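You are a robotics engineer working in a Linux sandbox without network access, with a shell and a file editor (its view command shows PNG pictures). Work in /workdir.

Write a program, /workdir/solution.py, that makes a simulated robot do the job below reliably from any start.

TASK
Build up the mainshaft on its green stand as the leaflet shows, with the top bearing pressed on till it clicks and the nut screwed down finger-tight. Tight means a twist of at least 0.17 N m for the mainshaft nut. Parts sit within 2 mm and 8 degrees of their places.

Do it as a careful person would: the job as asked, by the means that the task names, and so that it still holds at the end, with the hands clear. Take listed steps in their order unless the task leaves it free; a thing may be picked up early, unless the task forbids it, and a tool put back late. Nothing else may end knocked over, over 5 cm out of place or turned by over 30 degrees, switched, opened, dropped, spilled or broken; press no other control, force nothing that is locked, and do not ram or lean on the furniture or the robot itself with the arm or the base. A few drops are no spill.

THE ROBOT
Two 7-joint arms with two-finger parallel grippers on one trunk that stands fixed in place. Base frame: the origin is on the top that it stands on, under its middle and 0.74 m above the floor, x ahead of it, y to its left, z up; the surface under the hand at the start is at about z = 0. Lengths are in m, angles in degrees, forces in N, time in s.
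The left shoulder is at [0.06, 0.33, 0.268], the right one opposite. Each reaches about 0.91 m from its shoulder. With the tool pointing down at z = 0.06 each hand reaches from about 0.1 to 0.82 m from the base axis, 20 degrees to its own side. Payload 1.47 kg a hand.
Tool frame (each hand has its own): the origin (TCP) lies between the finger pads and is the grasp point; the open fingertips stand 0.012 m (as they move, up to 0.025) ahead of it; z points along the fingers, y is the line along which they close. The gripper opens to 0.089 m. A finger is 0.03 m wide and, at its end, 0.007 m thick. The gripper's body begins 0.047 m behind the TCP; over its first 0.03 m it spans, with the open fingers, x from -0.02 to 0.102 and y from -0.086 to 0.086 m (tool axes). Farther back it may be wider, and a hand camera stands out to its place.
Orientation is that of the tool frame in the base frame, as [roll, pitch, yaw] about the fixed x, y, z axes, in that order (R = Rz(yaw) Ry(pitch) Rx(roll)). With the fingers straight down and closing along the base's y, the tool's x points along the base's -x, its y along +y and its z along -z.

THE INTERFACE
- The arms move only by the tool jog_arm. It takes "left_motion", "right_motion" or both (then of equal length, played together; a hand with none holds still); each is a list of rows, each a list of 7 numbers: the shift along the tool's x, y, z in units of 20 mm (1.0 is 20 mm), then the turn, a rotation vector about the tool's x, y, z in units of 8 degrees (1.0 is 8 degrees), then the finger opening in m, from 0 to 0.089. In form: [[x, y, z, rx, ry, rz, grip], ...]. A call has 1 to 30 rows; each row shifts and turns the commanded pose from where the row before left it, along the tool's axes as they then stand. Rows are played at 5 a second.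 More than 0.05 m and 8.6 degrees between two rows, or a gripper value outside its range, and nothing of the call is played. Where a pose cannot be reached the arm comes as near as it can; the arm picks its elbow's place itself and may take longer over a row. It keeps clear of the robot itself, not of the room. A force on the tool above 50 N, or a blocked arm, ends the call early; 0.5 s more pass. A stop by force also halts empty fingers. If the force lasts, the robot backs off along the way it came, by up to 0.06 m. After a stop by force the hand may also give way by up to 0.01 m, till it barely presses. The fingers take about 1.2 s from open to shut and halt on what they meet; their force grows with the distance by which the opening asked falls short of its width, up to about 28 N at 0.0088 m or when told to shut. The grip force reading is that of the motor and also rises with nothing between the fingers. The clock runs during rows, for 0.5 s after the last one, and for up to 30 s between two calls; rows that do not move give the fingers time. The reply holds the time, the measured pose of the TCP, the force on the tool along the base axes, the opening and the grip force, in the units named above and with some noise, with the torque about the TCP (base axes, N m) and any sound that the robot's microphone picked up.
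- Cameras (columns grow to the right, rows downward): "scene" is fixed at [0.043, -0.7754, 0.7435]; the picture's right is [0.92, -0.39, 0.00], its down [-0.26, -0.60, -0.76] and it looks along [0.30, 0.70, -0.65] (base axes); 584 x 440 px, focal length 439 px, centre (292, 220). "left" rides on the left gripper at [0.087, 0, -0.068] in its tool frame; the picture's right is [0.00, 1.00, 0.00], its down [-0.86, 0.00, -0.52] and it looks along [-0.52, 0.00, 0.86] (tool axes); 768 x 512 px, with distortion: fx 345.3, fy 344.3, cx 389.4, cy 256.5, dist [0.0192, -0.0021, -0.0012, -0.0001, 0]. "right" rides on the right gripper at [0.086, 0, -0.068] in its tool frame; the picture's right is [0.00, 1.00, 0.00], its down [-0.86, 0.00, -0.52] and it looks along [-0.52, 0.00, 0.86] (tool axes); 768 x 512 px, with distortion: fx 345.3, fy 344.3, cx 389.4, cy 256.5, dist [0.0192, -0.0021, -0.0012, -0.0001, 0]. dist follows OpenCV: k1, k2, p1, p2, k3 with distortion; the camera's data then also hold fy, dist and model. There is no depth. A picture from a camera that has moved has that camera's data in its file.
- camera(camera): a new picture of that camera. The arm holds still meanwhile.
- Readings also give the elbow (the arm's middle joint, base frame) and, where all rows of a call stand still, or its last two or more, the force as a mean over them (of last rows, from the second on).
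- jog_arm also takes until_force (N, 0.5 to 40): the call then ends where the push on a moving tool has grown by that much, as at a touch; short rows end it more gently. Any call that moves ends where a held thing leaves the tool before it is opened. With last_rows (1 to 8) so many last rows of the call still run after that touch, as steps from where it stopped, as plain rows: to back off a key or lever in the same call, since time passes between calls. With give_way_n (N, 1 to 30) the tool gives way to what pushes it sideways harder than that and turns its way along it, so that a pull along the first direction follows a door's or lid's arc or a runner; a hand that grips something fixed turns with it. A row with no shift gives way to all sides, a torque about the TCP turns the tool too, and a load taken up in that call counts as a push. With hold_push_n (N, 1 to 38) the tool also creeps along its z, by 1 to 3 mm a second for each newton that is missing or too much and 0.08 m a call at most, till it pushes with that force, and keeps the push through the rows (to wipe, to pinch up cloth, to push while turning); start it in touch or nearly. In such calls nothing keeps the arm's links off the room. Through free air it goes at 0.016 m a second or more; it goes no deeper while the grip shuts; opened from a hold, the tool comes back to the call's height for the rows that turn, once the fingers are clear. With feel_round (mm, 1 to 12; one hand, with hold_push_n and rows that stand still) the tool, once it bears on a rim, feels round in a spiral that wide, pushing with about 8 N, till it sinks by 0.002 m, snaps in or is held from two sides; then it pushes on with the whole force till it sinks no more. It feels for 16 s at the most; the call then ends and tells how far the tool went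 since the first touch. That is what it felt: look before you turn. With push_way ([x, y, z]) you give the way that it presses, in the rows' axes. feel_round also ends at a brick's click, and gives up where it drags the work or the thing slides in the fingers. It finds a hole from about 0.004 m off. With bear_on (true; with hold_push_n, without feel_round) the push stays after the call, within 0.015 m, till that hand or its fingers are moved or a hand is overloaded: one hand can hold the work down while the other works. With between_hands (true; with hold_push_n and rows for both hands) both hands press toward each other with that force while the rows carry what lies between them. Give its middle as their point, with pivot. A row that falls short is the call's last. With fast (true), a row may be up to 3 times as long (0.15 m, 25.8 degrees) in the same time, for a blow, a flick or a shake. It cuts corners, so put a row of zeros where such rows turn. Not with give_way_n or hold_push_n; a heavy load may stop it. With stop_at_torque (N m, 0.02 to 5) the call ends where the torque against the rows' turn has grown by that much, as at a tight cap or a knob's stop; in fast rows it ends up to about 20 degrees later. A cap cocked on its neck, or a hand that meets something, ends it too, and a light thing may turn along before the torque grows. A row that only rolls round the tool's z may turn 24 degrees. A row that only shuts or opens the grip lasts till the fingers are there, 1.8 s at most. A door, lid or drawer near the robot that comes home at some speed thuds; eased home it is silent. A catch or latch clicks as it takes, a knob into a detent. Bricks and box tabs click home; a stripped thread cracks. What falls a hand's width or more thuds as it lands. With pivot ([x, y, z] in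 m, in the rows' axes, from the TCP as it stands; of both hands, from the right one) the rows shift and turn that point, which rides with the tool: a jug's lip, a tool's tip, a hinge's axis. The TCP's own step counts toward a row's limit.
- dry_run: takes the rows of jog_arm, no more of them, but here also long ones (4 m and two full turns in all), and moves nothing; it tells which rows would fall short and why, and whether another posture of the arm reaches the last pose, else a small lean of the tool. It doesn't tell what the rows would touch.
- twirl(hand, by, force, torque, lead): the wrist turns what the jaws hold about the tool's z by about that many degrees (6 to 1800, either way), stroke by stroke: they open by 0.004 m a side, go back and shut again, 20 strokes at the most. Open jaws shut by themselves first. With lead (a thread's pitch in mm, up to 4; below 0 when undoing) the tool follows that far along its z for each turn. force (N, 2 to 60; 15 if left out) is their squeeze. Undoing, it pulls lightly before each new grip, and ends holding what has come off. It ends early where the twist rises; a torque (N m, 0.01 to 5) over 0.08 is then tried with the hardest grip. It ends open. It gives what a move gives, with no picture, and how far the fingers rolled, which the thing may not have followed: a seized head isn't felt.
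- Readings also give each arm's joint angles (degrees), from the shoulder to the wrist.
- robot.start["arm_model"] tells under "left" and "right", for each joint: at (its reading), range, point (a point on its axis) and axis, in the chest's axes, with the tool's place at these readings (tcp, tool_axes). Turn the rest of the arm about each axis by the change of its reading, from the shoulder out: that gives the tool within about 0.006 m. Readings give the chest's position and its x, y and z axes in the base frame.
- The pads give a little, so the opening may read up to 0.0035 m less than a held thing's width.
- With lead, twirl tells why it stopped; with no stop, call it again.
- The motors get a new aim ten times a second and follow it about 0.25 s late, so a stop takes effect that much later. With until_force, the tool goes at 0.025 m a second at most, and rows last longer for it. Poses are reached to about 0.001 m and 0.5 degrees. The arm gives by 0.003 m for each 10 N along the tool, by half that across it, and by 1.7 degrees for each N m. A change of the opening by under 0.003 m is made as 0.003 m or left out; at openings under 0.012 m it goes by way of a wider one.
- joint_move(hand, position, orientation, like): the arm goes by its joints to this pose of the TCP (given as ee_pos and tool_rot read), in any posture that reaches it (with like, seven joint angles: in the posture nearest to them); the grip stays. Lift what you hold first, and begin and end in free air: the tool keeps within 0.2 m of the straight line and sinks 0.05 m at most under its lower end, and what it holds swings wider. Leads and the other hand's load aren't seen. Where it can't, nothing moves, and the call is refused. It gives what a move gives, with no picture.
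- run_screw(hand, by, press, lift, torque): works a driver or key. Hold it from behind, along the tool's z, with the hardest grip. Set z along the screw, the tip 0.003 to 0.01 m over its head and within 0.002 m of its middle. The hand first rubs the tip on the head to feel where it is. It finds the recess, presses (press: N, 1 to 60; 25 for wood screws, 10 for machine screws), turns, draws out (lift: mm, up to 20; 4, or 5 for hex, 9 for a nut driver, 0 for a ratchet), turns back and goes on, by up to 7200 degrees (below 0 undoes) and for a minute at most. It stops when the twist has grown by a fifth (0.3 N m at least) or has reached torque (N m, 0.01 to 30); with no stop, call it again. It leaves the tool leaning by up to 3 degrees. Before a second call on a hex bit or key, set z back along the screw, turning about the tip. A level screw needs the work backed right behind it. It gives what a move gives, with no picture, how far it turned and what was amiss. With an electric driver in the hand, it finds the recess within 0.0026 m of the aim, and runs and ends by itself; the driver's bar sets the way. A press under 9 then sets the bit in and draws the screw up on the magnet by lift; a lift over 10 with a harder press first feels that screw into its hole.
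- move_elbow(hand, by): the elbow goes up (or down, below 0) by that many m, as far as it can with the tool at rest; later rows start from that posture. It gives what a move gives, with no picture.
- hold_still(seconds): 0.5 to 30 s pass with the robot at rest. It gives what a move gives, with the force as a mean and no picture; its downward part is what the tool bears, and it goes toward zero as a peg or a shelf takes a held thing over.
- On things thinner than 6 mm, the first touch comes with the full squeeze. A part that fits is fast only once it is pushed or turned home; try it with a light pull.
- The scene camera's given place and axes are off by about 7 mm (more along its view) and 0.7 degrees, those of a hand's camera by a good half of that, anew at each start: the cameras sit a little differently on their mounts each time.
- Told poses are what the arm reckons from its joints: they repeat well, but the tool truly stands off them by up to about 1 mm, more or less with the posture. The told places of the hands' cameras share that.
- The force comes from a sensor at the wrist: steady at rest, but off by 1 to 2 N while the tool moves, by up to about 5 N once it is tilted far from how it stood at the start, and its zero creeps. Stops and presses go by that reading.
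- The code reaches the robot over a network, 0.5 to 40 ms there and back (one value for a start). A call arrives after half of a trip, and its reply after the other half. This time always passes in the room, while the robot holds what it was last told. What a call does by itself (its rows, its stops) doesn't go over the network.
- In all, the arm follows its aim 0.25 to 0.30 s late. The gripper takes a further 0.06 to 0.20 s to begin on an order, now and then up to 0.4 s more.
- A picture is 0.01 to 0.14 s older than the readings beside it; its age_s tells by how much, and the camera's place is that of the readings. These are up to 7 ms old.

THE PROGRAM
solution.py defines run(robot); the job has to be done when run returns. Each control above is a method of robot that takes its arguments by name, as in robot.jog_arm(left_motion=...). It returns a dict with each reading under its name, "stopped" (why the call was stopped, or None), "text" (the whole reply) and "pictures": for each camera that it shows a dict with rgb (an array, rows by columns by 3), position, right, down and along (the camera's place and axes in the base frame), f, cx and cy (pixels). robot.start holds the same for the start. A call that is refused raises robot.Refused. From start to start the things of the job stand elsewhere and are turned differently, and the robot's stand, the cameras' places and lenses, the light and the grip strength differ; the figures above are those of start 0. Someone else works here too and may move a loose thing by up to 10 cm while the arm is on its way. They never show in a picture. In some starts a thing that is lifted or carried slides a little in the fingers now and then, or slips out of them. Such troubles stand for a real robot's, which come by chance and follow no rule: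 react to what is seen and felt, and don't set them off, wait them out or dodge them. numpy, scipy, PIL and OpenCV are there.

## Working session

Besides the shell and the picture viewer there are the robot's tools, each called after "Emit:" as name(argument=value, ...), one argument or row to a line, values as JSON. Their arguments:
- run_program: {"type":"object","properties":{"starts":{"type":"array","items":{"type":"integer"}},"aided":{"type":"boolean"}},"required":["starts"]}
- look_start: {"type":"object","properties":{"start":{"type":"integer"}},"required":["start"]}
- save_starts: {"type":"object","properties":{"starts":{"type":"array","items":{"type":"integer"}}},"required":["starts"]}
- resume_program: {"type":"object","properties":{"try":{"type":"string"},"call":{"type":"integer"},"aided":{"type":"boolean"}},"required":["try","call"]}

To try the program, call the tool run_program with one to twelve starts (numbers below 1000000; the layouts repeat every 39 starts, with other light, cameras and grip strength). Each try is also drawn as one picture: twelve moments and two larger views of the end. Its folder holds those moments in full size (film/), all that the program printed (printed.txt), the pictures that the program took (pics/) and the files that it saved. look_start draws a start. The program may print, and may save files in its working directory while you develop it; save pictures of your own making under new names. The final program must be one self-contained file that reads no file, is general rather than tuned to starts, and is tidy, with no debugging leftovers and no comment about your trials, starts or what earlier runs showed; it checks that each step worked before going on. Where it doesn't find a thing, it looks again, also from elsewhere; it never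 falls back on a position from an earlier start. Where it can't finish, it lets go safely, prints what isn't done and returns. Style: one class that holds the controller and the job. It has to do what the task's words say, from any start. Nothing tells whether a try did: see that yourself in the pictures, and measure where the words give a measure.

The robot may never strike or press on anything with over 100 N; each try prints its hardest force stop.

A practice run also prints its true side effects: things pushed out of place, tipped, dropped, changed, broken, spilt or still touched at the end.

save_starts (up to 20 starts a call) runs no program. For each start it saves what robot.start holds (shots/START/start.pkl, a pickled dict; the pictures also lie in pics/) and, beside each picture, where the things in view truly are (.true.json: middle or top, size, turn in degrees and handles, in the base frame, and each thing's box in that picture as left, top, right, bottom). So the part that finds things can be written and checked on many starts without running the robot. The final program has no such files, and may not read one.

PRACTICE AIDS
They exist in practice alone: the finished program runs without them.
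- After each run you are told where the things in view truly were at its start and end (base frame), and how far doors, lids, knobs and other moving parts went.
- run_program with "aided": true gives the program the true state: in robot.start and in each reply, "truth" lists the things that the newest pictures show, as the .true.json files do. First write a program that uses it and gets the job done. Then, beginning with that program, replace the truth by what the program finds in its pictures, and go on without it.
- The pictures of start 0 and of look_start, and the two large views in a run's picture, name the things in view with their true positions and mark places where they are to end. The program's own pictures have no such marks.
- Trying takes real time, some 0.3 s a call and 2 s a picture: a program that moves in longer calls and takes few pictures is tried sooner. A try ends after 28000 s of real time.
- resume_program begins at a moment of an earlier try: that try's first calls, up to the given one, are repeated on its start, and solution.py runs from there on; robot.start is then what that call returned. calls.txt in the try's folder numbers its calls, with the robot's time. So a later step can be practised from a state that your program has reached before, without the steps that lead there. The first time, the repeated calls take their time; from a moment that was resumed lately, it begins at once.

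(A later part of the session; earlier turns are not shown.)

```bash
cd /workdir; ls; ls src dev runs; wc -l src/*.py dev/*.py; cat src/a_head.py
```

```text
dev
m.png
m2.png
mont.py
p.txt
pics
runs
shots
solution.py
src
start0
t.py
t_list.py
dev:
base.py
cam.py
e1.py
e2.py
e3.py
e4.py
offline.py
truth.py

runs:
003_start8
004_start0
005_start8
006_start23
007_start23
008_start32

src:
a_head.py
b_motion.py
d_grasp.py
   79 src/a_head.py
  299 src/b_motion.py
   91 src/d_grasp.py
   91 dev/base.py
   16 dev/cam.py
   18 dev/e1.py
   31 dev/e2.py
   35 dev/e3.py
   56 dev/e4.py
   13 dev/offline.py
   14 dev/truth.py
  743 total
"""Builds up the gearbox mainshaft on its stand with a two-armed robot."""
import heapq
from types import SimpleNamespace as Record

import cv2
import numpy as np
from scipy import ndimage
from scipy.optimize import least_squares
from scipy.spatial.transform import Rotation

HANDS = ("left", "right")
UP = np.array([0.0, 0.0, 1.0])
WIDE = 0.089

# The leaflet's steps, each with the height at which the part's underside comes to rest.
STEPS = (("copper", 0.054), ("needle", 0.058), ("red", 0.058), ("brass", 0.078), ("hub", 0.084),
         ("shift", 0.084), ("brass", 0.102), ("needle", 0.102), ("blue", 0.102), ("yellow", 0.128),
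         ("spacer", 0.145), ("green", 0.157), ("bearing", 0.172), ("washer", 0.186), ("nut", 0.189))

# Width, height, and how far above its underside the fingertips take hold of a part.
KINDS = {
    "copper": Record(name="copper thrust ring", width=0.042, height=0.004, hold=-0.001),
    "needle": Record(name="needle bearing", width=0.031, height=0.026, hold=0.013),
    "red": Record(name="red-ringed gear", width=0.057, height=0.026, hold=0.008),
    "brass": Record(name="brass synchro ring", width=0.050, height=0.006, hold=-0.001),
    "hub": Record(name="synchro hub", width=0.045, height=0.018, hold=0.007),
    "shift": Record(name="shift sleeve", width=0.060, height=0.024, hold=0.013),
    "blue": Record(name="blue-ringed gear", width=0.052, height=0.025, hold=0.014),
    "yellow": Record(name="yellow-ringed gear", width=0.047, height=0.017, hold=0.006),
    "spacer": Record(name="distance sleeve", width=0.034, height=0.012, hold=0.003),
    "green": Record(name="green-ringed gear", width=0.040, height=0.015, hold=0.004),
    "bearing": Record(name="mainshaft bearing", width=0.047, height=0.014, hold=0.003),
    "washer": Record(name="lock washer", width=0.031, height=0.003, hold=-0.001),
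    "nut": Record(name="mainshaft nut", width=0.024, height=0.013, hold=0.003),
}
SPLINED = ("hub", "yellow", "green")
SHAFT_TOP = 0.208
BOARD = 0.009
PALM = 0.047

# Balls that fill an arm: joint, axis and distance along it, axis and distance aside, radius.
NEAR_BALLS = ((1, 2, 0.0, 1, 0.0, 0.05), (1, 2, 0.0, 1, 0.045, 0.05), (1, 2, 0.0, 1, 0.085, 0.05),
              (1, 2, 0.07, 1, 0.08, 0.048), (1, 2, 0.115, 1, 0.04, 0.048), (1, 2, 0.15, 1, 0.0, 0.047),
              (1, 2, 0.2, 1, 0.0, 0.046), (1, 2, 0.25, 1, 0.0, 0.046))
ELBOW_BALLS = ((3, 4, 0.0, 3, 0.0, 0.048), (3, 4, 0.0, 3, -0.045, 0.046), (3, 4, 0.0, 3, -0.085, 0.046),
               (4, 4, -0.3, 3, -0.07, 0.044), (4, 4, -0.26, 3, -0.03, 0.043), (4, 4, -0.22, 3, 0.0, 0.042))
FAR_BALLS = ((4, 4, -0.17, 5, 0.0, 0.04), (4, 4, -0.12, 5, -0.035, 0.032), (4, 4, -0.08, 5, -0.06, 0.03),
             (4, 4, -0.04, 5, -0.06, 0.032), (4, 4, 0.0, 5, -0.055, 0.04), (4, 4, 0.0, 5, 0.0, 0.043))
# Balls that fill the wrist, the gripper's body and its camera: place in the tool frame, radius.
BODY_BALLS = ((0, 0, -0.27, 0.041), (0, 0, -0.235, 0.041), (0, 0, -0.2, 0.041), (0, 0, -0.165, 0.041),
              (0, 0, -0.13, 0.039), (0, 0.02, -0.1, 0.032), (0, -0.02, -0.1, 0.032),
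              (0, 0, -0.07, 0.023), (0, 0.03, -0.07, 0.023), (0, -0.03, -0.07, 0.023),
              (0.085, 0, -0.068, 0.021), (0.058, 0, -0.098, 0.014))
# Balls that fill a finger: x, y from its pad outward, z from its tip, radius.
FINGER_BALLS = ((0, 0.024, -0.06, 0.02), (0, 0.012, -0.04, 0.017),
                (-0.009, 0.005, -0.02, 0.006), (0.009, 0.005, -0.02, 0.006),
                (-0.0115, 0.0035, -0.0035, 0.0035), (0, 0.0035, -0.0035, 0.0035),
                (0.0115, 0.0035, -0.0035, 0.0035))


class Trouble(Exception):
    """A step did not work."""


class MainshaftBuilder:
    """The controller of both arms and the job that it does."""

    def __init__(self, robot):
        self.robot = robot
        self.state = robot.start
        self.arms = {hand: self.read_arm(hand) for hand in HANDS}
        self.random = np.random.default_rng(0)
        self.sounds = ""
        self.stand = None
        self.stack_top = 0.0
        self.parts = []
        self.boards = []
        self.clutter = np.zeros((0, 4))
```

```bash
cd /workdir; cat src/b_motion.py
```

```text
    # ------------------------------------------------------------------ geometry

    @staticmethod
    def unit(vector):
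        return vector / np.maximum(np.linalg.norm(vector, axis=-1, keepdims=True), 1e-12)

    @staticmethod
    def turn(axis, degrees):
        return Rotation.from_rotvec(np.radians(degrees) * np.asarray(axis, float)).as_matrix()

    @staticmethod
    def angle(a, b):
        """Degrees between two unit vectors."""
        return float(np.degrees(np.arccos(np.clip(a @ b, -1, 1))))

    @classmethod
    def swing(cls, a, b):
        """The smallest rotation that takes the unit vector a to b."""
        about = np.cross(a, b)
        if np.linalg.norm(about) < 1e-9:
            about = np.cross(a, (0.8, 0.6, 0.0))
        return cls.turn(cls.unit(about), cls.angle(a, b))

    @classmethod
    def down(cls, yaw, pitch=0.0):
        """Tool axes with the fingers down; the camera looks toward yaw, and pitch lowers it."""
        return cls.turn(UP, yaw) @ cls.turn((0, 1, 0), -pitch) @ np.diag([-1.0, 1.0, -1.0])

    @staticmethod
    def tip_reach(opening):
        """How far the fingertips stand ahead of the TCP at this opening."""
        return float(np.sqrt(0.055 ** 2 - (opening / 2 - 0.009) ** 2)) - 0.030

    # ---------------------------------------------------------------- kinematics

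    def read_arm(self, hand):
        model = self.state["arm_model"][hand]
        chest = np.array(self.state["chest position"])
        return Record(at=np.array(model["at"]), range=np.array(model["range"]),
                      point=np.array(model["point"]) + chest, axis=self.unit(np.array(model["axis"])),
                      tcp=np.array(model["tcp"]) + chest,
                      axes=Rotation.from_matrix(np.array(model["tool_axes"]).T).as_matrix(),
                      side=1 if hand == "right" else -1, aim=self.pose(hand), opening=WIDE,
                      held=None, mount=None, shaft=None, over_shaft=None)

    def pose(self, hand):
        return (np.array(self.state[hand + "_ee_pos"]),
                Rotation.from_euler("xyz", self.state[hand + "_tool_rot"], degrees=True).as_matrix())

    def joints(self, hand):
        return np.array(self.state[hand + "_joint angles"])

    def chain(self, hand, q):
        """Joint points, joint axes, TCP and tool axes for each posture in q."""
        arm, q = self.arms[hand], np.atleast_2d(q)
        rot, shift = np.broadcast_to(np.eye(3), (len(q), 3, 3)), np.zeros((len(q), 3))
        points, axes = np.empty((2, len(q), 7, 3))
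        for i in range(7):
            points[:, i], axes[:, i] = rot @ arm.point[i] + shift, rot @ arm.axis[i]
            rot = rot @ Rotation.from_rotvec(np.outer(np.radians(q[:, i] - arm.at[i]), arm.axis[i])).as_matrix()
            shift = points[:, i] - rot @ arm.point[i]
        return points, axes, rot @ arm.tcp + shift, rot @ arm.axes

    def solve(self, hand, place, axes, seeds, keep_elbow=False, rounds=30):
        """Postures near the seeds that reach the poses, and which of them are valid."""
        q = np.array(np.atleast_2d(seeds), float)
        for _ in range(rounds):
            points, about, tcp, rot = self.chain(hand, q)
            twist = Rotation.from_matrix(axes @ rot.transpose(0, 2, 1)).as_rotvec()
            error = np.hstack([place - tcp, 0.3 * twist])
            jac = np.concatenate([np.cross(about, tcp[:, None] - points), 0.3 * about], axis=2)
            if keep_elbow:
                jac[:, 2] = 0
            gram = jac.transpose(0, 2, 1) @ jac + 1e-4 * np.eye(6)
            step = np.degrees(jac @ np.linalg.solve(gram, error[..., None]))[..., 0]
            q += step / np.maximum(1, np.abs(step).max(axis=1, keepdims=True) / 30)
        if keep_elbow:
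            q[:, ::2] = (q[:, ::2] + 180) % 360 - 180
        limits = self.arms[hand].range
        inside = ((q > limits[:, 0] + 3) & (q < limits[:, 1] - 3)).all(axis=1)
        return q, inside & (np.linalg.norm(error, axis=1) < 3e-4)

    def postures(self, hand, places, axes, swivels=(0,), wrists=(0,)):
        """Postures that reach the given poses, with the index of the pose that each reaches."""
        arm = self.arms[hand]
        places, axes = np.atleast_2d(places), np.reshape(axes, (-1, 3, 3))
        way = places - 0.2 * axes[:, :, 2] - arm.point[0]
        bearing = arm.side * np.degrees(np.arctan2(way[:, 1], way[:, 0]))
        seeds = np.array([[b - swivel, -10, swivel, 130, wrist, 50 if abs(wrist) < 120 else -30, 0]
                          for b in bearing for swivel in swivels for wrist in wrists])
        index = np.repeat(np.arange(len(places)), len(swivels) * len(wrists))
        q, valid = self.solve(hand, places[index], axes[index], seeds, keep_elbow=True)
        return q[valid], index[valid]

    # ----------------------------------------------------------------- clearance

    def hand_balls(self, hand, places, axes, opening, with_load=True):
        """Middles and radii of the balls that fill the hand at each of these poses."""
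        reach = self.tip_reach(opening)
        balls = list(BODY_BALLS) + [(x, side * (y + opening / 2), z + reach, radius)
                                    for x, y, z, radius in FINGER_BALLS for side in (-1, 1)]
        load = self.arms[hand].held
        if load is not None and with_load:
            kind = KINDS[load.kind]
            balls.append((*load.centre, np.hypot(kind.width, kind.height) / 2))
        balls = np.array(balls)
        return places[:, None] + balls[:, :3] @ axes.transpose(0, 2, 1), balls[:, 3]

    def link_balls(self, hand, points, about, table):
        joint, first, along, second, aside, radius = np.array(table).T
        offset = along[:, None] * about[:, first.astype(int)] + aside[:, None] * about[:, second.astype(int)]
        return points[:, joint.astype(int)] + self.arms[hand].side * offset, radius

    @staticmethod
    def post_distance(points, posts):
        """Distance of points from the nearest upright cylinder (x, y, radius, top)."""
        if not len(posts):
            return np.full(points.shape[:-1], 1.0)
        aside = np.hypot(points[..., :1] - posts[:, 0], points[..., 1:2] - posts[:, 1]) - posts[:, 2]
        above = points[..., 2:] - posts[:, 3]
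        outside = np.hypot(np.maximum(aside, 0), np.maximum(above, 0))
        return (outside + np.minimum(np.maximum(aside, above), 0)).min(axis=-1)

    def fixed_posts(self):
        """The robot's own columns, and the stand with all that is on it, as upright cylinders."""
        posts = [(0, 0, 0.05, 0.06), (0.03, 0, 0.038, 0.105), (-0.025, 0, 0.038, 0.105), (-0.08, 0, 0.038, 0.105)]
        for arm in self.arms.values():
            x, y = arm.point[0, :2]
            posts += [(x, y, 0.047, 0.27), (x, y, 0.063, 0.011), (x - 0.065, y, 0.028, 0.05)]
        if self.stand is not None:
            x, y = self.stand
            posts += [(x, y, 0.0125, SHAFT_TOP), (x, y, 0.027, 0.032), (x, y, 0.022, 0.054),
                      (x, y, 0.03, self.stack_top), (x - 0.03, y, 0.007, 0.027)]
            posts += [(x + a, y + b, 0.008, 0.017) for a in (-0.037, 0.037) for b in (-0.037, 0.037)]
        return np.array(posts)

    def part_posts(self, without=None):
        posts = []
        for part in self.parts:
            if part is not without:
                kind, lean = KINDS[part.kind], np.hypot(*part.axis[:2])
                top = part.centre[2] + (kind.height * abs(part.axis[2]) + kind.width * lean) / 2
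                posts.append((*part.centre[:2], (kind.width + kind.height * lean * 0.6) / 2, top))
        return np.array(posts).reshape(-1, 4)

    def room_distance(self, points):
        """Distance of points from the fixed things: columns, mast, stand, leaflets and wall."""
        foot, mast = np.array([-0.005, 0, 0.1]), self.unit(np.array([-0.2, 0, 0.9]))
        offset = points - foot
        from_mast = np.linalg.norm(offset - np.maximum(offset @ mast, 0)[..., None] * mast, axis=-1) - 0.025
        front = 0.24 + (self.stand[0] if self.stand is not None else 0.23)
        from_leaflet = np.maximum(0.8 * (front - points[..., 0]) + 0.6 * points[..., 2], points[..., 2] - 0.275)
        from_wall = front + 0.23 - points[..., 0]
        return np.min([self.post_distance(points, self.fixed_posts()), from_mast, from_leaflet, from_wall], axis=0)

    def clearance(self, hand, q, opening=None, floor=None):
        """The least gap between the arm in each posture and the robot, the room and a floor."""
        points, about, tcp, axes = self.chain(hand, q)
        opening = self.arms[hand].opening if opening is None else opening
        near, near_r = self.link_balls(hand, points, about, NEAR_BALLS)
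        elbow, elbow_r = self.link_balls(hand, points, about, ELBOW_BALLS)
        far, far_r = self.link_balls(hand, points, about, FAR_BALLS)
        grip, grip_r = self.hand_balls(hand, tcp, axes, opening, with_load=floor is not None)
        outer, outer_r = np.concatenate([far, grip], axis=1), np.r_[far_r, grip_r]
        moving, moving_r = np.concatenate([near[:, 5:], elbow, outer], axis=1), np.r_[near_r[5:], elbow_r, outer_r]
        other = HANDS[hand == "left"]
        points, about, tcp, axes = self.chain(other, self.joints(other))
        links, links_r = self.link_balls(other, points, about, NEAR_BALLS + ELBOW_BALLS + FAR_BALLS)
        fist, fist_r = self.hand_balls(other, tcp, axes, WIDE)

        def gap(a, a_radius, b, b_radius):
            square = (a * a).sum(-1)[:, :, None] + (b * b).sum(-1)[:, None] - 2 * a @ b.transpose(0, 2, 1)
            return (np.sqrt(np.maximum(square, 0)) - a_radius[:, None] - b_radius).min(axis=(1, 2))

        gaps = [gap(outer, outer_r, near, near_r),
                gap(grip[:, 5:], grip_r[5:], far[:, :3], far_r[:3]),
                gap(moving, moving_r, np.concatenate([links, fist], axis=1), np.r_[links_r, fist_r]),
                (self.room_distance(moving) - moving_r).min(axis=1),
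                (elbow[..., 2] - elbow_r).min(axis=1) - 0.25, (far[..., 2] - far_r).min(axis=1) - 0.08]
        if floor is not None:
            gaps.append((grip[..., 2] - grip_r).min(axis=1) - floor)
            gaps.append((self.post_distance(grip, self.clutter) - grip_r).min(axis=1))
        return np.min(gaps, axis=0)

    # -------------------------------------------------------------------- motion

    def note(self, reply):
        self.state = reply
        self.sounds += "".join(line for line in reply["text"].splitlines() if line.startswith("heard"))
        return reply

    def rows(self, hand, place, axes, opening, stride):
        """Rows that lead straight from the commanded pose to this one."""
        start, rot = self.arms[hand].aim
        twist = Rotation.from_matrix(rot.T @ axes).as_rotvec()
        count = max(1, int(np.ceil(max(np.linalg.norm(place - start) / stride,
                                       np.degrees(np.linalg.norm(twist)) / 8))))
        rows = []
        for _ in range(count):
            rows.append([*map(float, rot.T @ (place - start) / count / 0.02),
                         *map(float, np.degrees(twist) / count / 8), float(opening)])
            rot = rot @ Rotation.from_rotvec(twist / count).as_matrix()
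        return rows

    def move(self, hand, place=None, axes=None, opening=None, stride=0.04, **options):
        """Moves the tool along a straight line; tells whether it got there without a stop."""
        arm = self.arms[hand]
        place = arm.aim[0] if place is None else np.asarray(place, float)
        axes = arm.aim[1] if axes is None else axes
        arm.opening = arm.opening if opening is None else float(np.clip(opening, 0, WIDE))
        rows = self.rows(hand, place, axes, arm.opening, stride)
        for first in range(0, len(rows), 30):
            if self.note(self.robot.jog_arm(**{hand + "_motion": rows[first:first + 30]}, **options))["stopped"]:
                arm.aim = self.pose(hand)
                return False
        arm.aim = (place, axes)
        return np.linalg.norm(self.pose(hand)[0] - place) < 0.004

    def move_exactly(self, hand, place, axes=None):
        """Moves there, then works off the sideways error that the joints' play leaves."""
        arm = self.arms[hand]
        if not self.move(hand, place, axes, stride=0.02):
            return False
        for _ in range(5):
            error = (place - self.pose(hand)[0]) * (1, 1, 0)
            if np.linalg.norm(error) < 0.00035:
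                break
            arm.aim = (place - 0.7 * error, arm.aim[1])
            self.move(hand, place)
        return True

    def free_way(self, hand, a, b, margin):
        """Whether the joints can go straight from a to b, with the tool near its straight line."""
        share = np.linspace(0, 1, int(np.abs(b - a).max() / 3) + 3)[:, None]
        q = a + share * (b - a)
        tcp = self.chain(hand, q)[2]
        if (np.linalg.norm(tcp - tcp[0] - share * (tcp[-1] - tcp[0]), axis=1).max() > 0.15
                or tcp[:, 2].min() < min(tcp[0, 2], tcp[-1, 2]) - 0.025):
            return False
        gap = self.clearance(hand, q, floor=0.03)
        from_ends = 0.1 * np.minimum(np.linalg.norm(tcp - tcp[0], axis=1), np.linalg.norm(tcp - tcp[-1], axis=1))
        return bool((gap >= np.minimum(margin, min(gap[0], gap[-1]) - 0.002 + from_ends)).all())

    def route(self, hand, goal, margin=0.03):
        """Postures that lead from the present one to the goal through free air, or None."""
        start, limits = self.joints(hand), self.arms[hand].range
        if self.free_way(hand, start, goal, margin):
            return [goal]
        for count, spread in ((150, 14), (500, 28)):
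            share = self.random.choice(np.linspace(0, 1, 5), (count, 1))
            vias = start + share * (goal - start) + self.random.normal(0, spread, (count, 7))
            vias = np.clip(vias, limits[:, 0] + 5, limits[:, 1] - 5)
            vias = vias[self.clearance(hand, vias, floor=0.1) > margin + 0.01][:count // 4]
            nodes = np.vstack([start, goal, vias])
            cost = np.linalg.norm((nodes[:, None] - nodes) * (1, 1, 1, 1, 0.7, 0.7, 0.4), axis=2) + 15
            queue, reached = [(0.0, 0.0, (0,))], set()
            for _ in range(4 * count):
                if not queue:
                    break
                _, spent, path = heapq.heappop(queue)
                last = path[-1]
                if last in reached or (last and not self.free_way(hand, nodes[path[-2]], nodes[last], margin)):
                    continue
                if last == 1:
                    return list(nodes[list(path[1:])])
                reached.add(last)
                for i in set(range(len(nodes))) - reached:
                    heapq.heappush(queue, (spent + cost[last, i] + (i != 1) * cost[i, 1],
                                           spent + cost[last, i], path + (i,)))
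        return None

    def travel(self, hand, goal):
        """Takes the arm to a posture through free air; tells whether it got there."""
        for _ in range(3):
            way = self.route(hand, goal)
            if way is None:
                return False
            for q in way:
                _, _, (place,), (axes,) = self.chain(hand, q)
                try:
                    self.note(self.robot.joint_move(
                        hand=hand, position=place.tolist(), like=q.tolist(),
                        orientation=Rotation.from_matrix(axes).as_euler("xyz", degrees=True).tolist()))
                except self.robot.Refused:
                    if q is way[-1] and len(way) == 1:
                        return False
                    break
                self.arms[hand].aim = self.pose(hand) if self.state["stopped"] else (place, axes)
                if self.state["stopped"] or np.abs(self.joints(hand) - q).max() > 20:
                    break
            else:
                return True
        return False

    def park(self, hand):
        """Folds an arm away on its own side."""
        rest = np.array([-100.0, -25, 0, 135, 0, 70, np.clip(self.joints(hand)[6], -150, 150)])
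        return np.abs(self.joints(hand) - rest).max() < 10 or self.travel(hand, rest)
```

```bash
cd /workdir; cat src/d_grasp.py; cat dev/offline.py dev/truth.py dev/cam.py
```

```text
    # ------------------------------------------------------------ choosing grasps

    def ground_height(self, points):
        """Height of the bench, of a board or of the stand's plate under these points."""
        slabs = self.boards + ([Record(centre=self.stand, yaw=0.0, half=0.05)] if self.stand is not None else [])
        height = np.zeros(points.shape[:-1])
        for slab in slabs:
            local = (points[..., :2] - slab.centre) @ self.turn(UP, slab.yaw)[:2, :2]
            height[(np.abs(local) < slab.half + 0.004).all(axis=-1)] = BOARD + 0.001 * (slab.half < 0.1)
        return height

    def grasp_poses(self, part, pitches):
        """Tool poses whose fingers close across the part, each with its pitch against the part's axis."""
        kind = KINDS[part.kind]
        lying = abs(part.axis[2]) < 0.5
        if lying:
            level = self.unit(part.axis * (1, 1, 0))
            bearing = np.degrees(np.arctan2(level[1], level[0]))
            yaws, upright, span = bearing + np.array([0, 180]), np.eye(3), kind.width
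            point = part.centre - 0.008 * UP
        else:
            axis = part.axis * np.sign(part.axis[2])
            yaws, upright, span = np.arange(0, 360, 15), self.swing(UP, axis), kind.width
            if part.kind == "nut":
                flat = upright.T @ part.mark
                yaws = np.degrees(np.arctan2(flat[1], flat[0])) + 90 + np.arange(0, 360, 60)
            point = part.centre + (kind.hold - kind.height / 2) * axis
        poses = []
        for pitch in pitches:
            for yaw in yaws:
                axes = upright @ self.down(yaw, pitch)
                low_side = np.sign(pitch) * min(0.007, abs(pitch) * 0.0004)
                place = point - axes @ (low_side, 0, self.tip_reach(span))
                corners = place + np.array([(x, y, self.tip_reach(span)) for x in (-0.015, 0.015) for y in
                                            np.array([-1, 1]) * (span / 2 + 0.012)]) @ axes.T
                lift = max(0.0, (self.ground_height(corners) + 0.0012 - corners[:, 2]).max())
                if lift < (0.012 if lying else 0.6 * (kind.height - kind.hold)) + 0.0003:
                    poses.append(Record(place=place + lift * UP, axes=axes, pitch=pitch, lift=lift))
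        return poses

    def reach_plans(self, hand, poses, opening, part=None, swivels=(0,), wrists=(0,), back=0.08):
        """Ways for this hand to come straight in to one of these poses, the best first."""
        if not poses:
            return []
        places, axes = np.array([p.place for p in poses]), np.array([p.axes for p in poses])
        ways = self.unit(UP - axes[:, :, 2])
        near, soft = np.full((2, len(poses)), 1.0)
        for distance in (0, 0.015, 0.04):
            balls, radii = self.hand_balls(hand, places + distance * ways, axes, opening, with_load=False)
            gaps = np.minimum(self.room_distance(balls), self.post_distance(balls, self.part_posts(part))) - radii
            bulk = radii > 0.01
            gaps[:, bulk] = np.minimum(gaps[:, bulk], balls[:, bulk, 2] - radii[bulk] - BOARD)
            near = np.minimum(near, gaps.min(axis=1))
            soft = np.minimum(soft, (self.post_distance(balls, self.clutter) - radii).min(axis=1))
        kept = np.flatnonzero(near > 0.002)
        if not len(kept):
            return []
        q, index = self.postures(hand, places[kept], axes[kept], swivels, wrists)
        index = kept[index]
        hover, gap = q, np.full(len(q), 1.0)
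        for distance in np.linspace(-0.003, back, 4):
            if not len(q):
                return []
            hover, valid = self.solve(hand, places[index] + distance * ways[index], axes[index], hover, rounds=6)
            gap = np.minimum(gap, self.clearance(hand, hover, opening))
            valid &= gap > 0.003
            q, hover, gap, index = q[valid], hover[valid], gap[valid], index[valid]
        plans = []
        for posture, above, room, i in zip(q, hover, gap, index):
            cost = (3 * np.exp(-min(room, near[i]) / 0.008) + np.clip(0.01 - soft[i], 0, 0.03) * 60
                    + abs(poses[i].pitch) / 30 + poses[i].lift * 250
                    + (abs(posture[2]) + abs(posture[4]) / 2) / 200
                    + np.maximum(np.abs(posture[[3, 6]]) - (172, 150), 0).sum() / 30)
            plans.append(Record(hand=hand, hover=above, way=ways[i], back=back, gap=min(room, near[i]), cost=cost,
                                opening=opening, **vars(poses[i])))
        return sorted(plans, key=lambda plan: plan.cost)

    def grasp_plans(self, part, hands=HANDS, pitches=(0, -12, 12, -25, 25, -40, -55), good=1.0):
        """Ways to take a part, the best first; awkward ones are only sought where plain ones fail."""
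        plans = []
        for some, swivels, wrists in ((pitches[:1], (0,), (0,)), (pitches[:3], (0, -35, 35), (0,)),
                                      (pitches, (0, -30, 30, -60, 60), (0, -90, 90, 170))):
            poses = self.grasp_poses(part, some)
            for hand in hands:
                if np.linalg.norm((part.centre - self.arms[hand].point[0])[:2]) < 0.85:
                    plans += self.reach_plans(hand, poses, KINDS[part.kind].width + 0.018, part, swivels, wrists)
            plans.sort(key=lambda plan: plan.cost)
            if plans and plans[0].cost < good:
                break
        return plans

import sys,pickle,types,time; sys.path.insert(0,'/workdir/dev')
import numpy as np
from truth import *
src=''.join(open(f'/workdir/src/{f}').read() for f in sorted(__import__('os').listdir('/workdir/src')) if f.endswith('.py'))
exec(compile(src,'src','exec'),globals())
class Fake:
    class Refused(Exception): pass
    def __init__(s,st): s.start=st
def truth_part(t):
    return Record(kind=SHORT[t['name']],centre=np.array(t['centre']),axis=UP.copy(),mark=np.array([np.cos(np.radians(t['yaw'])),np.sin(np.radians(t['yaw'])),0]),tilt=t['tilt'])
def builder(s):
    b=MainshaftBuilder(Fake(pickle.load(open(f'/workdir/shots/{s%39}/start.pkl','rb'))))
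    return b
import json,numpy as np
SHORT={'copper thrust ring':'copper','needle bearing':'needle','red-ringed gear':'red','brass synchro ring':'brass','synchro hub':'hub','grooved shift sleeve':'shift','blue-ringed gear':'blue','yellow-ringed gear':'yellow','distance sleeve':'spacer','green-ringed gear':'green','mainshaft bearing':'bearing','black lock washer':'washer','mainshaft nut':'nut'}
def things(s):
    T={}
    for c in ['scene','left','right']:
        for t in json.load(open(f'/workdir/shots/{s%39}/pics/000_{c}.true.json'))['things']:
            T[(t['name'],tuple(t['centre']))]=t
    return list(T.values())
def shaft(s):
    T=things(s); c=[t for t in T if t['name'].startswith('copper')][0]['centre']; b=sorted([t['centre'] for t in T if t['name'].startswith('brass sy')],key=lambda c:c[1])
    w=[t for t in T if t['name'].startswith('black')][0]['centre']
    x=(c[0]+.04+b[1][0]+.04+w[0]-.045+b[0][0]-.045)/4; y=(c[1]+b[1][1])/2
    if s%39==33: return np.array([.28,-.4])
    return np.array([round((x-.03)/.05)*.05+.03,round(y/.05)*.05])
import numpy as np, cv2, json
def load(f):
    d=json.load(open(f.replace('.png','.json'))); d['rgb']=cv2.imread(f)[...,::-1].copy(); return d
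def Rc(p): return np.array([p['right'],p['down'],p['along']],float)
def K(p): return np.array([[p['f'],0,p['cx']],[0,p.get('fy',p['f']),p['cy']],[0,0,1.]])
def proj(p,X):
    X=np.asarray(X,float); c=(X.reshape(-1,3)-p['position'])@Rc(p).T
    return cv2.projectPoints(c,np.zeros(3),np.zeros(3),K(p),np.array(p.get('dist',np.zeros(5)),float))[0].reshape(X.shape[:-1]+(2,))
def ray(p,uv):
    n=cv2.undistortPoints(np.array(uv,float).reshape(-1,1,2),K(p),np.array(p.get('dist',np.zeros(5)),float)).reshape(-1,2)
    d=np.c_[n,np.ones(len(n))]@Rc(p); return d/np.linalg.norm(d,axis=1)[:,None]
def warp(p,o,u,v,n,m,res):
    a=(np.arange(n)-(n-1)/2)*res; b=(np.arange(m)-(m-1)/2)*res
    X=np.array(o)+a[None,:,None]*np.array(u)+b[:,None,None]*np.array(v)
    uv=proj(p,X).astype(np.float32)
    return cv2.remap(p['rgb'],uv[...,0],uv[...,1],cv2.INTER_CUBIC)
```

```bash
cd /workdir; cat dev/base.py dev/e4.py; cat mont.py; ls runs/007_start23/pics runs/006_start23/pics | head -100
```

```text
import numpy as np, cv2, pickle, os, time
from scipy.spatial.transform import Rotation as Rot

def rpy(a): return Rot.from_euler('xyz', a, degrees=True).as_matrix()
def down(yaw=0.0, pitch=0.0, roll=0.0):
    return Rot.from_euler('z', yaw, degrees=True).as_matrix() @ Rot.from_euler('y', -pitch, degrees=True).as_matrix() @ Rot.from_euler('x', roll, degrees=True).as_matrix() @ np.diag([-1.,1,-1])
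def rodr(a,t):
    K=np.array([[0,-a[2],a[1]],[a[2],0,-a[0]],[-a[1],a[0],0]])
    return np.eye(3)+np.sin(t)*K+(1-np.cos(t))*K@K
class Kin:
    def __init__(s,start,h):
        m=start['arm_model'][h]; s.at=np.array(m['at']); s.lim=np.array(m['range']); c=np.array([0,0,0.268])
        s.pt=np.array(m['point'])+c; s.ax=np.array(m['axis']); s.ax/=np.linalg.norm(s.ax,axis=1)[:,None]
        s.tcp=np.array(m['tcp'])+c; s.R=Rot.from_matrix(np.array(m['tool_axes']).T).as_matrix()
    def fk(s,q):
        R=np.eye(3);t=np.zeros(3);P=[];A=[]
        for i in range(7):
            P.append(R@s.pt[i]+t);A.append(R@s.ax[i])
            Ri=rodr(s.ax[i],np.radians(q[i]-s.at[i]))
            t=t+R@(s.pt[i]-Ri@s.pt[i]);R=R@Ri
        return R@s.tcp+t,R@s.R,np.array(P),np.array(A)
    def ik(s,p,R,q0,fix=2,it=60):
        q=np.array(q0,float); free=[i for i in range(7) if i!=fix]
        for _ in range(it):
            x,X,P,A=s.fk(q)
            e=np.r_[p-x,0.3*Rot.from_matrix(R@X.T).as_rotvec()]
            if np.linalg.norm(e)<1e-5: break
            J=np.r_[np.cross(A,x-P).T,0.3*A.T][:,free]
            d=np.degrees(J.T@np.linalg.solve(J@J.T+1e-4*np.eye(6),e))
            q[free]+=d*min(1,25/np.abs(d).max())
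        else: return None
        q[[0,4,6]]=(q[[0,4,6]]+180)%360-180
        if (q<s.lim[:,0]+2).any() or (q>s.lim[:,1]-2).any(): return None
        return q
class B:
    def __init__(s, robot):
        s.r = robot; s.last = robot.start; s.n=0; s.verbose=False
        s.grip = {h:min(0.089,s.last[h+'_gripper_width']) for h in ('left','right')}
        s.log=[]
        st=robot.start if 'arm_model' in robot.start else pickle.load(open('/workdir/shots/0/start.pkl','rb'))
        s.kin={h:Kin(st,h) for h in ('left','right')}
        s.cmd={h:s.pose(h) for h in ('left','right')}
    def pose(s,h): return np.array(s.last[h+'_ee_pos']), rpy(s.last[h+'_tool_rot'])
    def rows(s,h,p,R,grip=None,step=0.045,ang=8.0,frm=None):
        p0,R0 = frm if frm is not None else s.cmd[h]
        if grip is None: grip=s.grip[h]
        rv=Rot.from_matrix(R0.T@R).as_rotvec()
        n=int(max(1,np.ceil(np.linalg.norm(p-p0)/step),np.ceil(np.degrees(np.linalg.norm(rv))/ang)))
        out=[];Rc=R0
        for i in range(n):
            out.append(list(Rc.T@(p-p0)/n/0.02)+list(np.degrees(rv)/n/8)+[grip])
            Rc=Rc@Rot.from_rotvec(rv/n).as_matrix()
        return [[float(x) for x in r] for r in out]
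    def jog(s,h,rows,**k):
        s.last=s.r.jog_arm(**{h+'_motion':rows},**k); s.grip[h]=rows[-1][6]
        return s.last
    def rep(s,tag,h,p=None,R=None):
        q,Q=s.pose(h)
        st=s.last['stopped']
        if st: st='TOUCH' if 'as much as was asked' in st else st
        print(tag,h[0],(q*1000).round(1),'yaw',round(s.last[h+'_tool_rot'][2]),st or '','F',s.last[h+'_force'],s.last[h+'_torque'],'w',s.last[h+'_gripper_width'],s.last[h+'_grasp_force'], s.extra() or '')
    def extra(s):
        return [l for l in s.last['text'].split('\n') if not any(l.startswith(k) for k in ('time','left_','right_','chest','left joints','right joints','stopped','hardest','stops so'))]
    def go(s,h,p,R,grip=None,step=0.045,**k):
        p=np.array(p,float)
        rows=s.rows(h,p,R,grip,step)
        for i in range(0,len(rows),30):
            s.jog(h,rows[i:i+30],**k)
        s.cmd[h]=(p,R) if not s.last['stopped'] else s.pose(h)
        if s.verbose or s.extra(): s.rep('go',h,p,R)
        return s.last
    def natural(s,h,p,R):
        k=s.kin[h]; sg=1 if h=='right' else -1
        d=np.array(p)-k.pt[0]; az=sg*np.degrees(np.arctan2(d[1],d[0]))
        for j7 in (-120,0,120):
            q=k.ik(np.array(p),R,[az,0,0,100,0,80,j7])
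            if q is not None: return q
    def jm(s,h,p,R,q=None):
        if q is None: q=s.natural(h,p,R)
        if q is None: print('no ik',h,p); return False
        try:
            s.last=s.r.joint_move(hand=h,position=[float(x) for x in p],orientation=[float(x) for x in Rot.from_matrix(R).as_euler('xyz',degrees=True)],like=[float(x) for x in q])
        except s.r.Refused as e:
            print('refused',h,p,q.round(),e); return False
        s.cmd[h]=(np.array(p,float),R)
        if s.verbose: s.rep('jm '+str(q.round().astype(int)),h,np.array(p),R)
        return True
    def cam(s,c,tag=None):
        r=s.r.camera(camera=c); r['state']={k:v for k,v in s.last.items() if k not in('pictures','truth')}; r['tag']=tag; s.log.append(r); return r
    def save(s,name='log.pkl'):
        pickle.dump(s.log,open(name,'wb'))
def ext(w): return 0.012+0.055*np.sqrt(1-((w-0.018)/0.11)**2)-0.042
# name, dia, height, tip above foot
SEQ=[('copper thrust ring',.042,.004,-.002),('needle bearing',.031,.026,.014),('red-ringed gear',.057,.026,.004),('brass synchro ring',.05,.006,-.001),('synchro hub',.045,.018,.007),('grooved shift sleeve',.06,.024,.012),
('brass synchro ring',.05,.006,-.001),('needle bearing',.031,.026,.014),('blue-ringed gear',.052,.025,.014),('yellow-ringed gear',.047,.017,.006),('distance sleeve',.034,.012,.003),('green-ringed gear',.04,.015,.004),
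('mainshaft bearing',.047,.014,.003),('black lock washer',.031,.003,-.0005),('mainshaft nut',.024,.013,.003)]
def run(robot):
    b=B(robot)
    T=[t for t in robot.start['truth']]
    S=np.array([0.28,0.0]); TOP=0.208
    park={'left':[0.3,0.5,0.35],'right':[0.3,-0.5,0.35]}
    for h in park: b.jm(h,park[h],down(-100 if h=='left' else 100))
    for name,D,H,tip in SEQ:
        t=next(t for t in T if t['name']==name); T.remove(t)
        c=np.array(t['centre']); h='right' if c[1]<-0.0 else 'left'
        if np.hypot(*(c-b.kin[h].pt[0])[:2])<0.22: h='left' if h=='right' else 'right'
        sg=1 if h=='right' else -1
        d=c-b.kin[h].pt[0]; az=np.degrees(np.arctan2(d[1],d[0]))
        yaw=az+sg*90
        if c[0]>0.38: yaw=180
        if 'nut' in name: yaw=t['yaw']+90+60*round((yaw-t['yaw']-90)/60)
        R=down(yaw)
        print('=====',name,h)
        if not b.jm(h,[c[0],c[1],0.28],R): return
        r=b.cam(h,name)
        t2=min([u for u in r['truth'] if u['name']==name]+[dict(t,centre=c+[0.2,0,0])],key=lambda u:np.linalg.norm(u['centre']-c))
        if 0.002<np.linalg.norm(t2['centre']-c)<0.15: print('moved',t2); t=t2; c=np.array(t['centre'])
        z=t['foot_top_z'][0]+tip+ext(D)
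        b.go(h,[c[0],c[1],z+0.04],R,grip=min(0.089,D+0.02))
        b.go(h,[c[0],c[1],z],R,step=0.02)
        b.go(h,[c[0],c[1],z],R,grip=D-0.012); b.rep('grasp',h)
        b.go(h,[c[0],c[1],0.28],R)
        d=S-b.kin[h].pt[0][:2]; az=np.degrees(np.arctan2(d[1],d[0]))
        y2=az+sg*110
        if name in('synchro hub','yellow-ringed gear','green-ringed gear'):
            y2+=(30-(t['yaw']+y2-yaw)+30)%60-30
        R=down(y2)
        b.jm(h,[S[0],S[1],0.29],R)
        off=tip+ext(D)
        b.go(h,[S[0],S[1],TOP+off+0.008],R); b.cam(h,name)
        b.go(h,[S[0],S[1],TOP-0.043],R,until_force=6,step=0.01); b.rep('down bottom %.1f'%((b.pose(h)[0][2]-off)*1000),h)
        if name=='mainshaft bearing':
            b.jog(h,[[0,0,0,0,0,0,b.grip[h]]]*15,hold_push_n=20); b.rep('press20',h)
            b.jog(h,[[0,0,0,0,0,0,b.grip[h]]]*15,hold_push_n=36); b.rep('press36',h); b.cmd[h]=b.pose(h)
        if 'nut' in name:
            b.cam(h,name)
            for k in range(4):
                b.last=robot.twirl(hand=h,by=1800,lead=1.5,torque=0.25,force=20); b.rep('twirl',h); print(b.last['time'],[(t['centre'],t['yaw'],t['foot_top_z']) for t in b.last.get('truth',[]) if t['name']==name])
            b.cmd[h]=b.pose(h); R=b.cmd[h][1]
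        p,_=b.cmd[h]
        b.go(h,p,R,grip=D+0.012); b.rep('released',h)
        b.go(h,[S[0],S[1],0.27],R)
        r=b.cam(h,name)
        print([(t['centre'],t['tilt'],t['yaw'],t['foot_top_z']) for t in r['truth'] if np.hypot(*(t['centre'][:2]-S))<0.03 and t['name']==name])
        b.jm(h,park[h],down(sg*100))
    b.save()
    print('\n'*1500)
import sys,glob
from PIL import Image, ImageDraw
def mont(files,cols=2,rot=True,out='m.png',scale=1.0,crop=None):
    ims=[]
    for f in files:
        im=Image.open(f).convert('RGB')
        if crop: im=im.crop(crop)
        if rot and 'scene' not in f and 'film' not in f: im=im.rotate(180)
        if scale!=1: im=im.resize((int(im.width*scale),int(im.height*scale)),Image.LANCZOS)
        ImageDraw.Draw(im).text((3,3),f.split('/')[-1],fill=(255,255,0))
        ims.append(im)
    W=max(i.width for i in ims);H=max(i.height for i in ims)
    m=Image.new('RGB',(W*cols,H*((len(ims)+cols-1)//cols)))
    for i,im in enumerate(ims): m.paste(im,((i%cols)*W,(i//cols)*H))
    m.save(out)
if __name__=='__main__':
    run=sys.argv[1]; a,b=int(sys.argv[2]),int(sys.argv[3])
    fs=sorted(f for f in glob.glob(glob.glob(f'runs/{run}*')[0]+'/pics/*.png') if '/000_' not in f)
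    print(len(fs))
    mont(fs[a:b],cols=int(sys.argv[4]) if len(sys.argv)>4 else 2,scale=float(sys.argv[5]) if len(sys.argv)>5 else 1)
runs/006_start23/pics:
000_left.json
000_left.png
000_right.json
000_right.png
000_scene.json
000_scene.png
032_right.json
032_right.png
035_right.json
035_right.png
040_right.json
040_right.png
042_right.json
042_right.png
047_right.json
047_right.png
049_right.json
049_right.png
054_right.json
054_right.png
056_right.json
056_right.png
062_right.json
062_right.png
064_right.json
064_right.png
069_right.json
069_right.png
071_right.json
071_right.png
076_right.json
076_right.png
078_right.json
078_right.png
085_left.json
085_left.png
087_left.json
087_left.png
093_left.json
093_left.png
095_left.json
095_left.png
100_left.json
100_left.png
102_left.json
102_left.png
107_left.json
107_left.png
110_left.json
110_left.png
114_left.json
114_left.png
116_left.json
116_left.png
121_left.json
121_left.png
123_left.json
123_left.png

runs/007_start23/pics:
000_left.json
000_left.png
000_right.json
000_right.png
000_scene.json
000_scene.png
013_right.json
013_right.png
016_right.json
016_right.png
019_right.json
019_right.png
030_left.json
030_left.png
032_left.json
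032_left.png
036_left.json
036_left.png
047_left.json
047_left.png
050_left.json
050_left.png
053_left.json
053_left.png
064_left.json
064_left.png
067_left.json
067_left.png
070_left.json
070_left.png
081_left.json
081_left.png
084_left.json
084_left.png
098_left.json
098_left.png
109_left.json
109_left.png
111_left.json
```

View /workdir/start0/pics/000_scene.png

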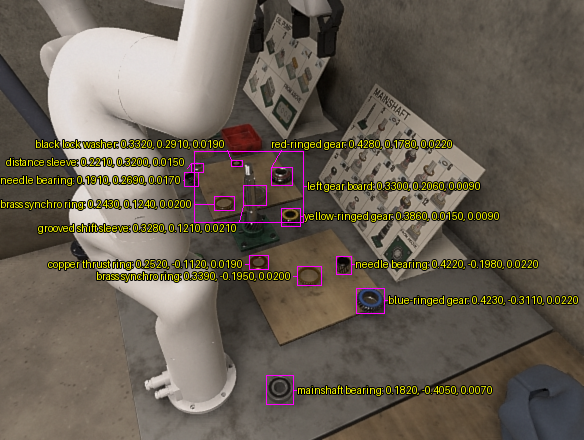

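View /workdir/start0/pics/000_right.png

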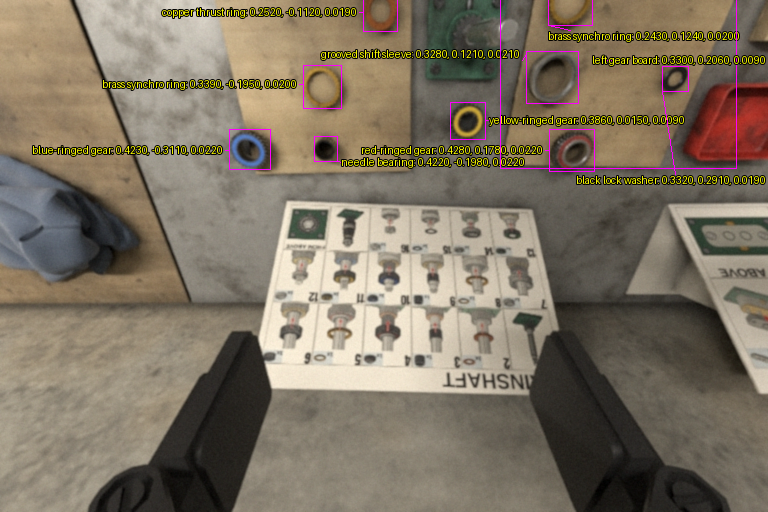

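```bash
cd /workdir; python3 mont.py 007 0 9 3 0.8; cp m.png m2.png; python3 mont.py 006 0 9 3 0.8
```

```text
36
26
```

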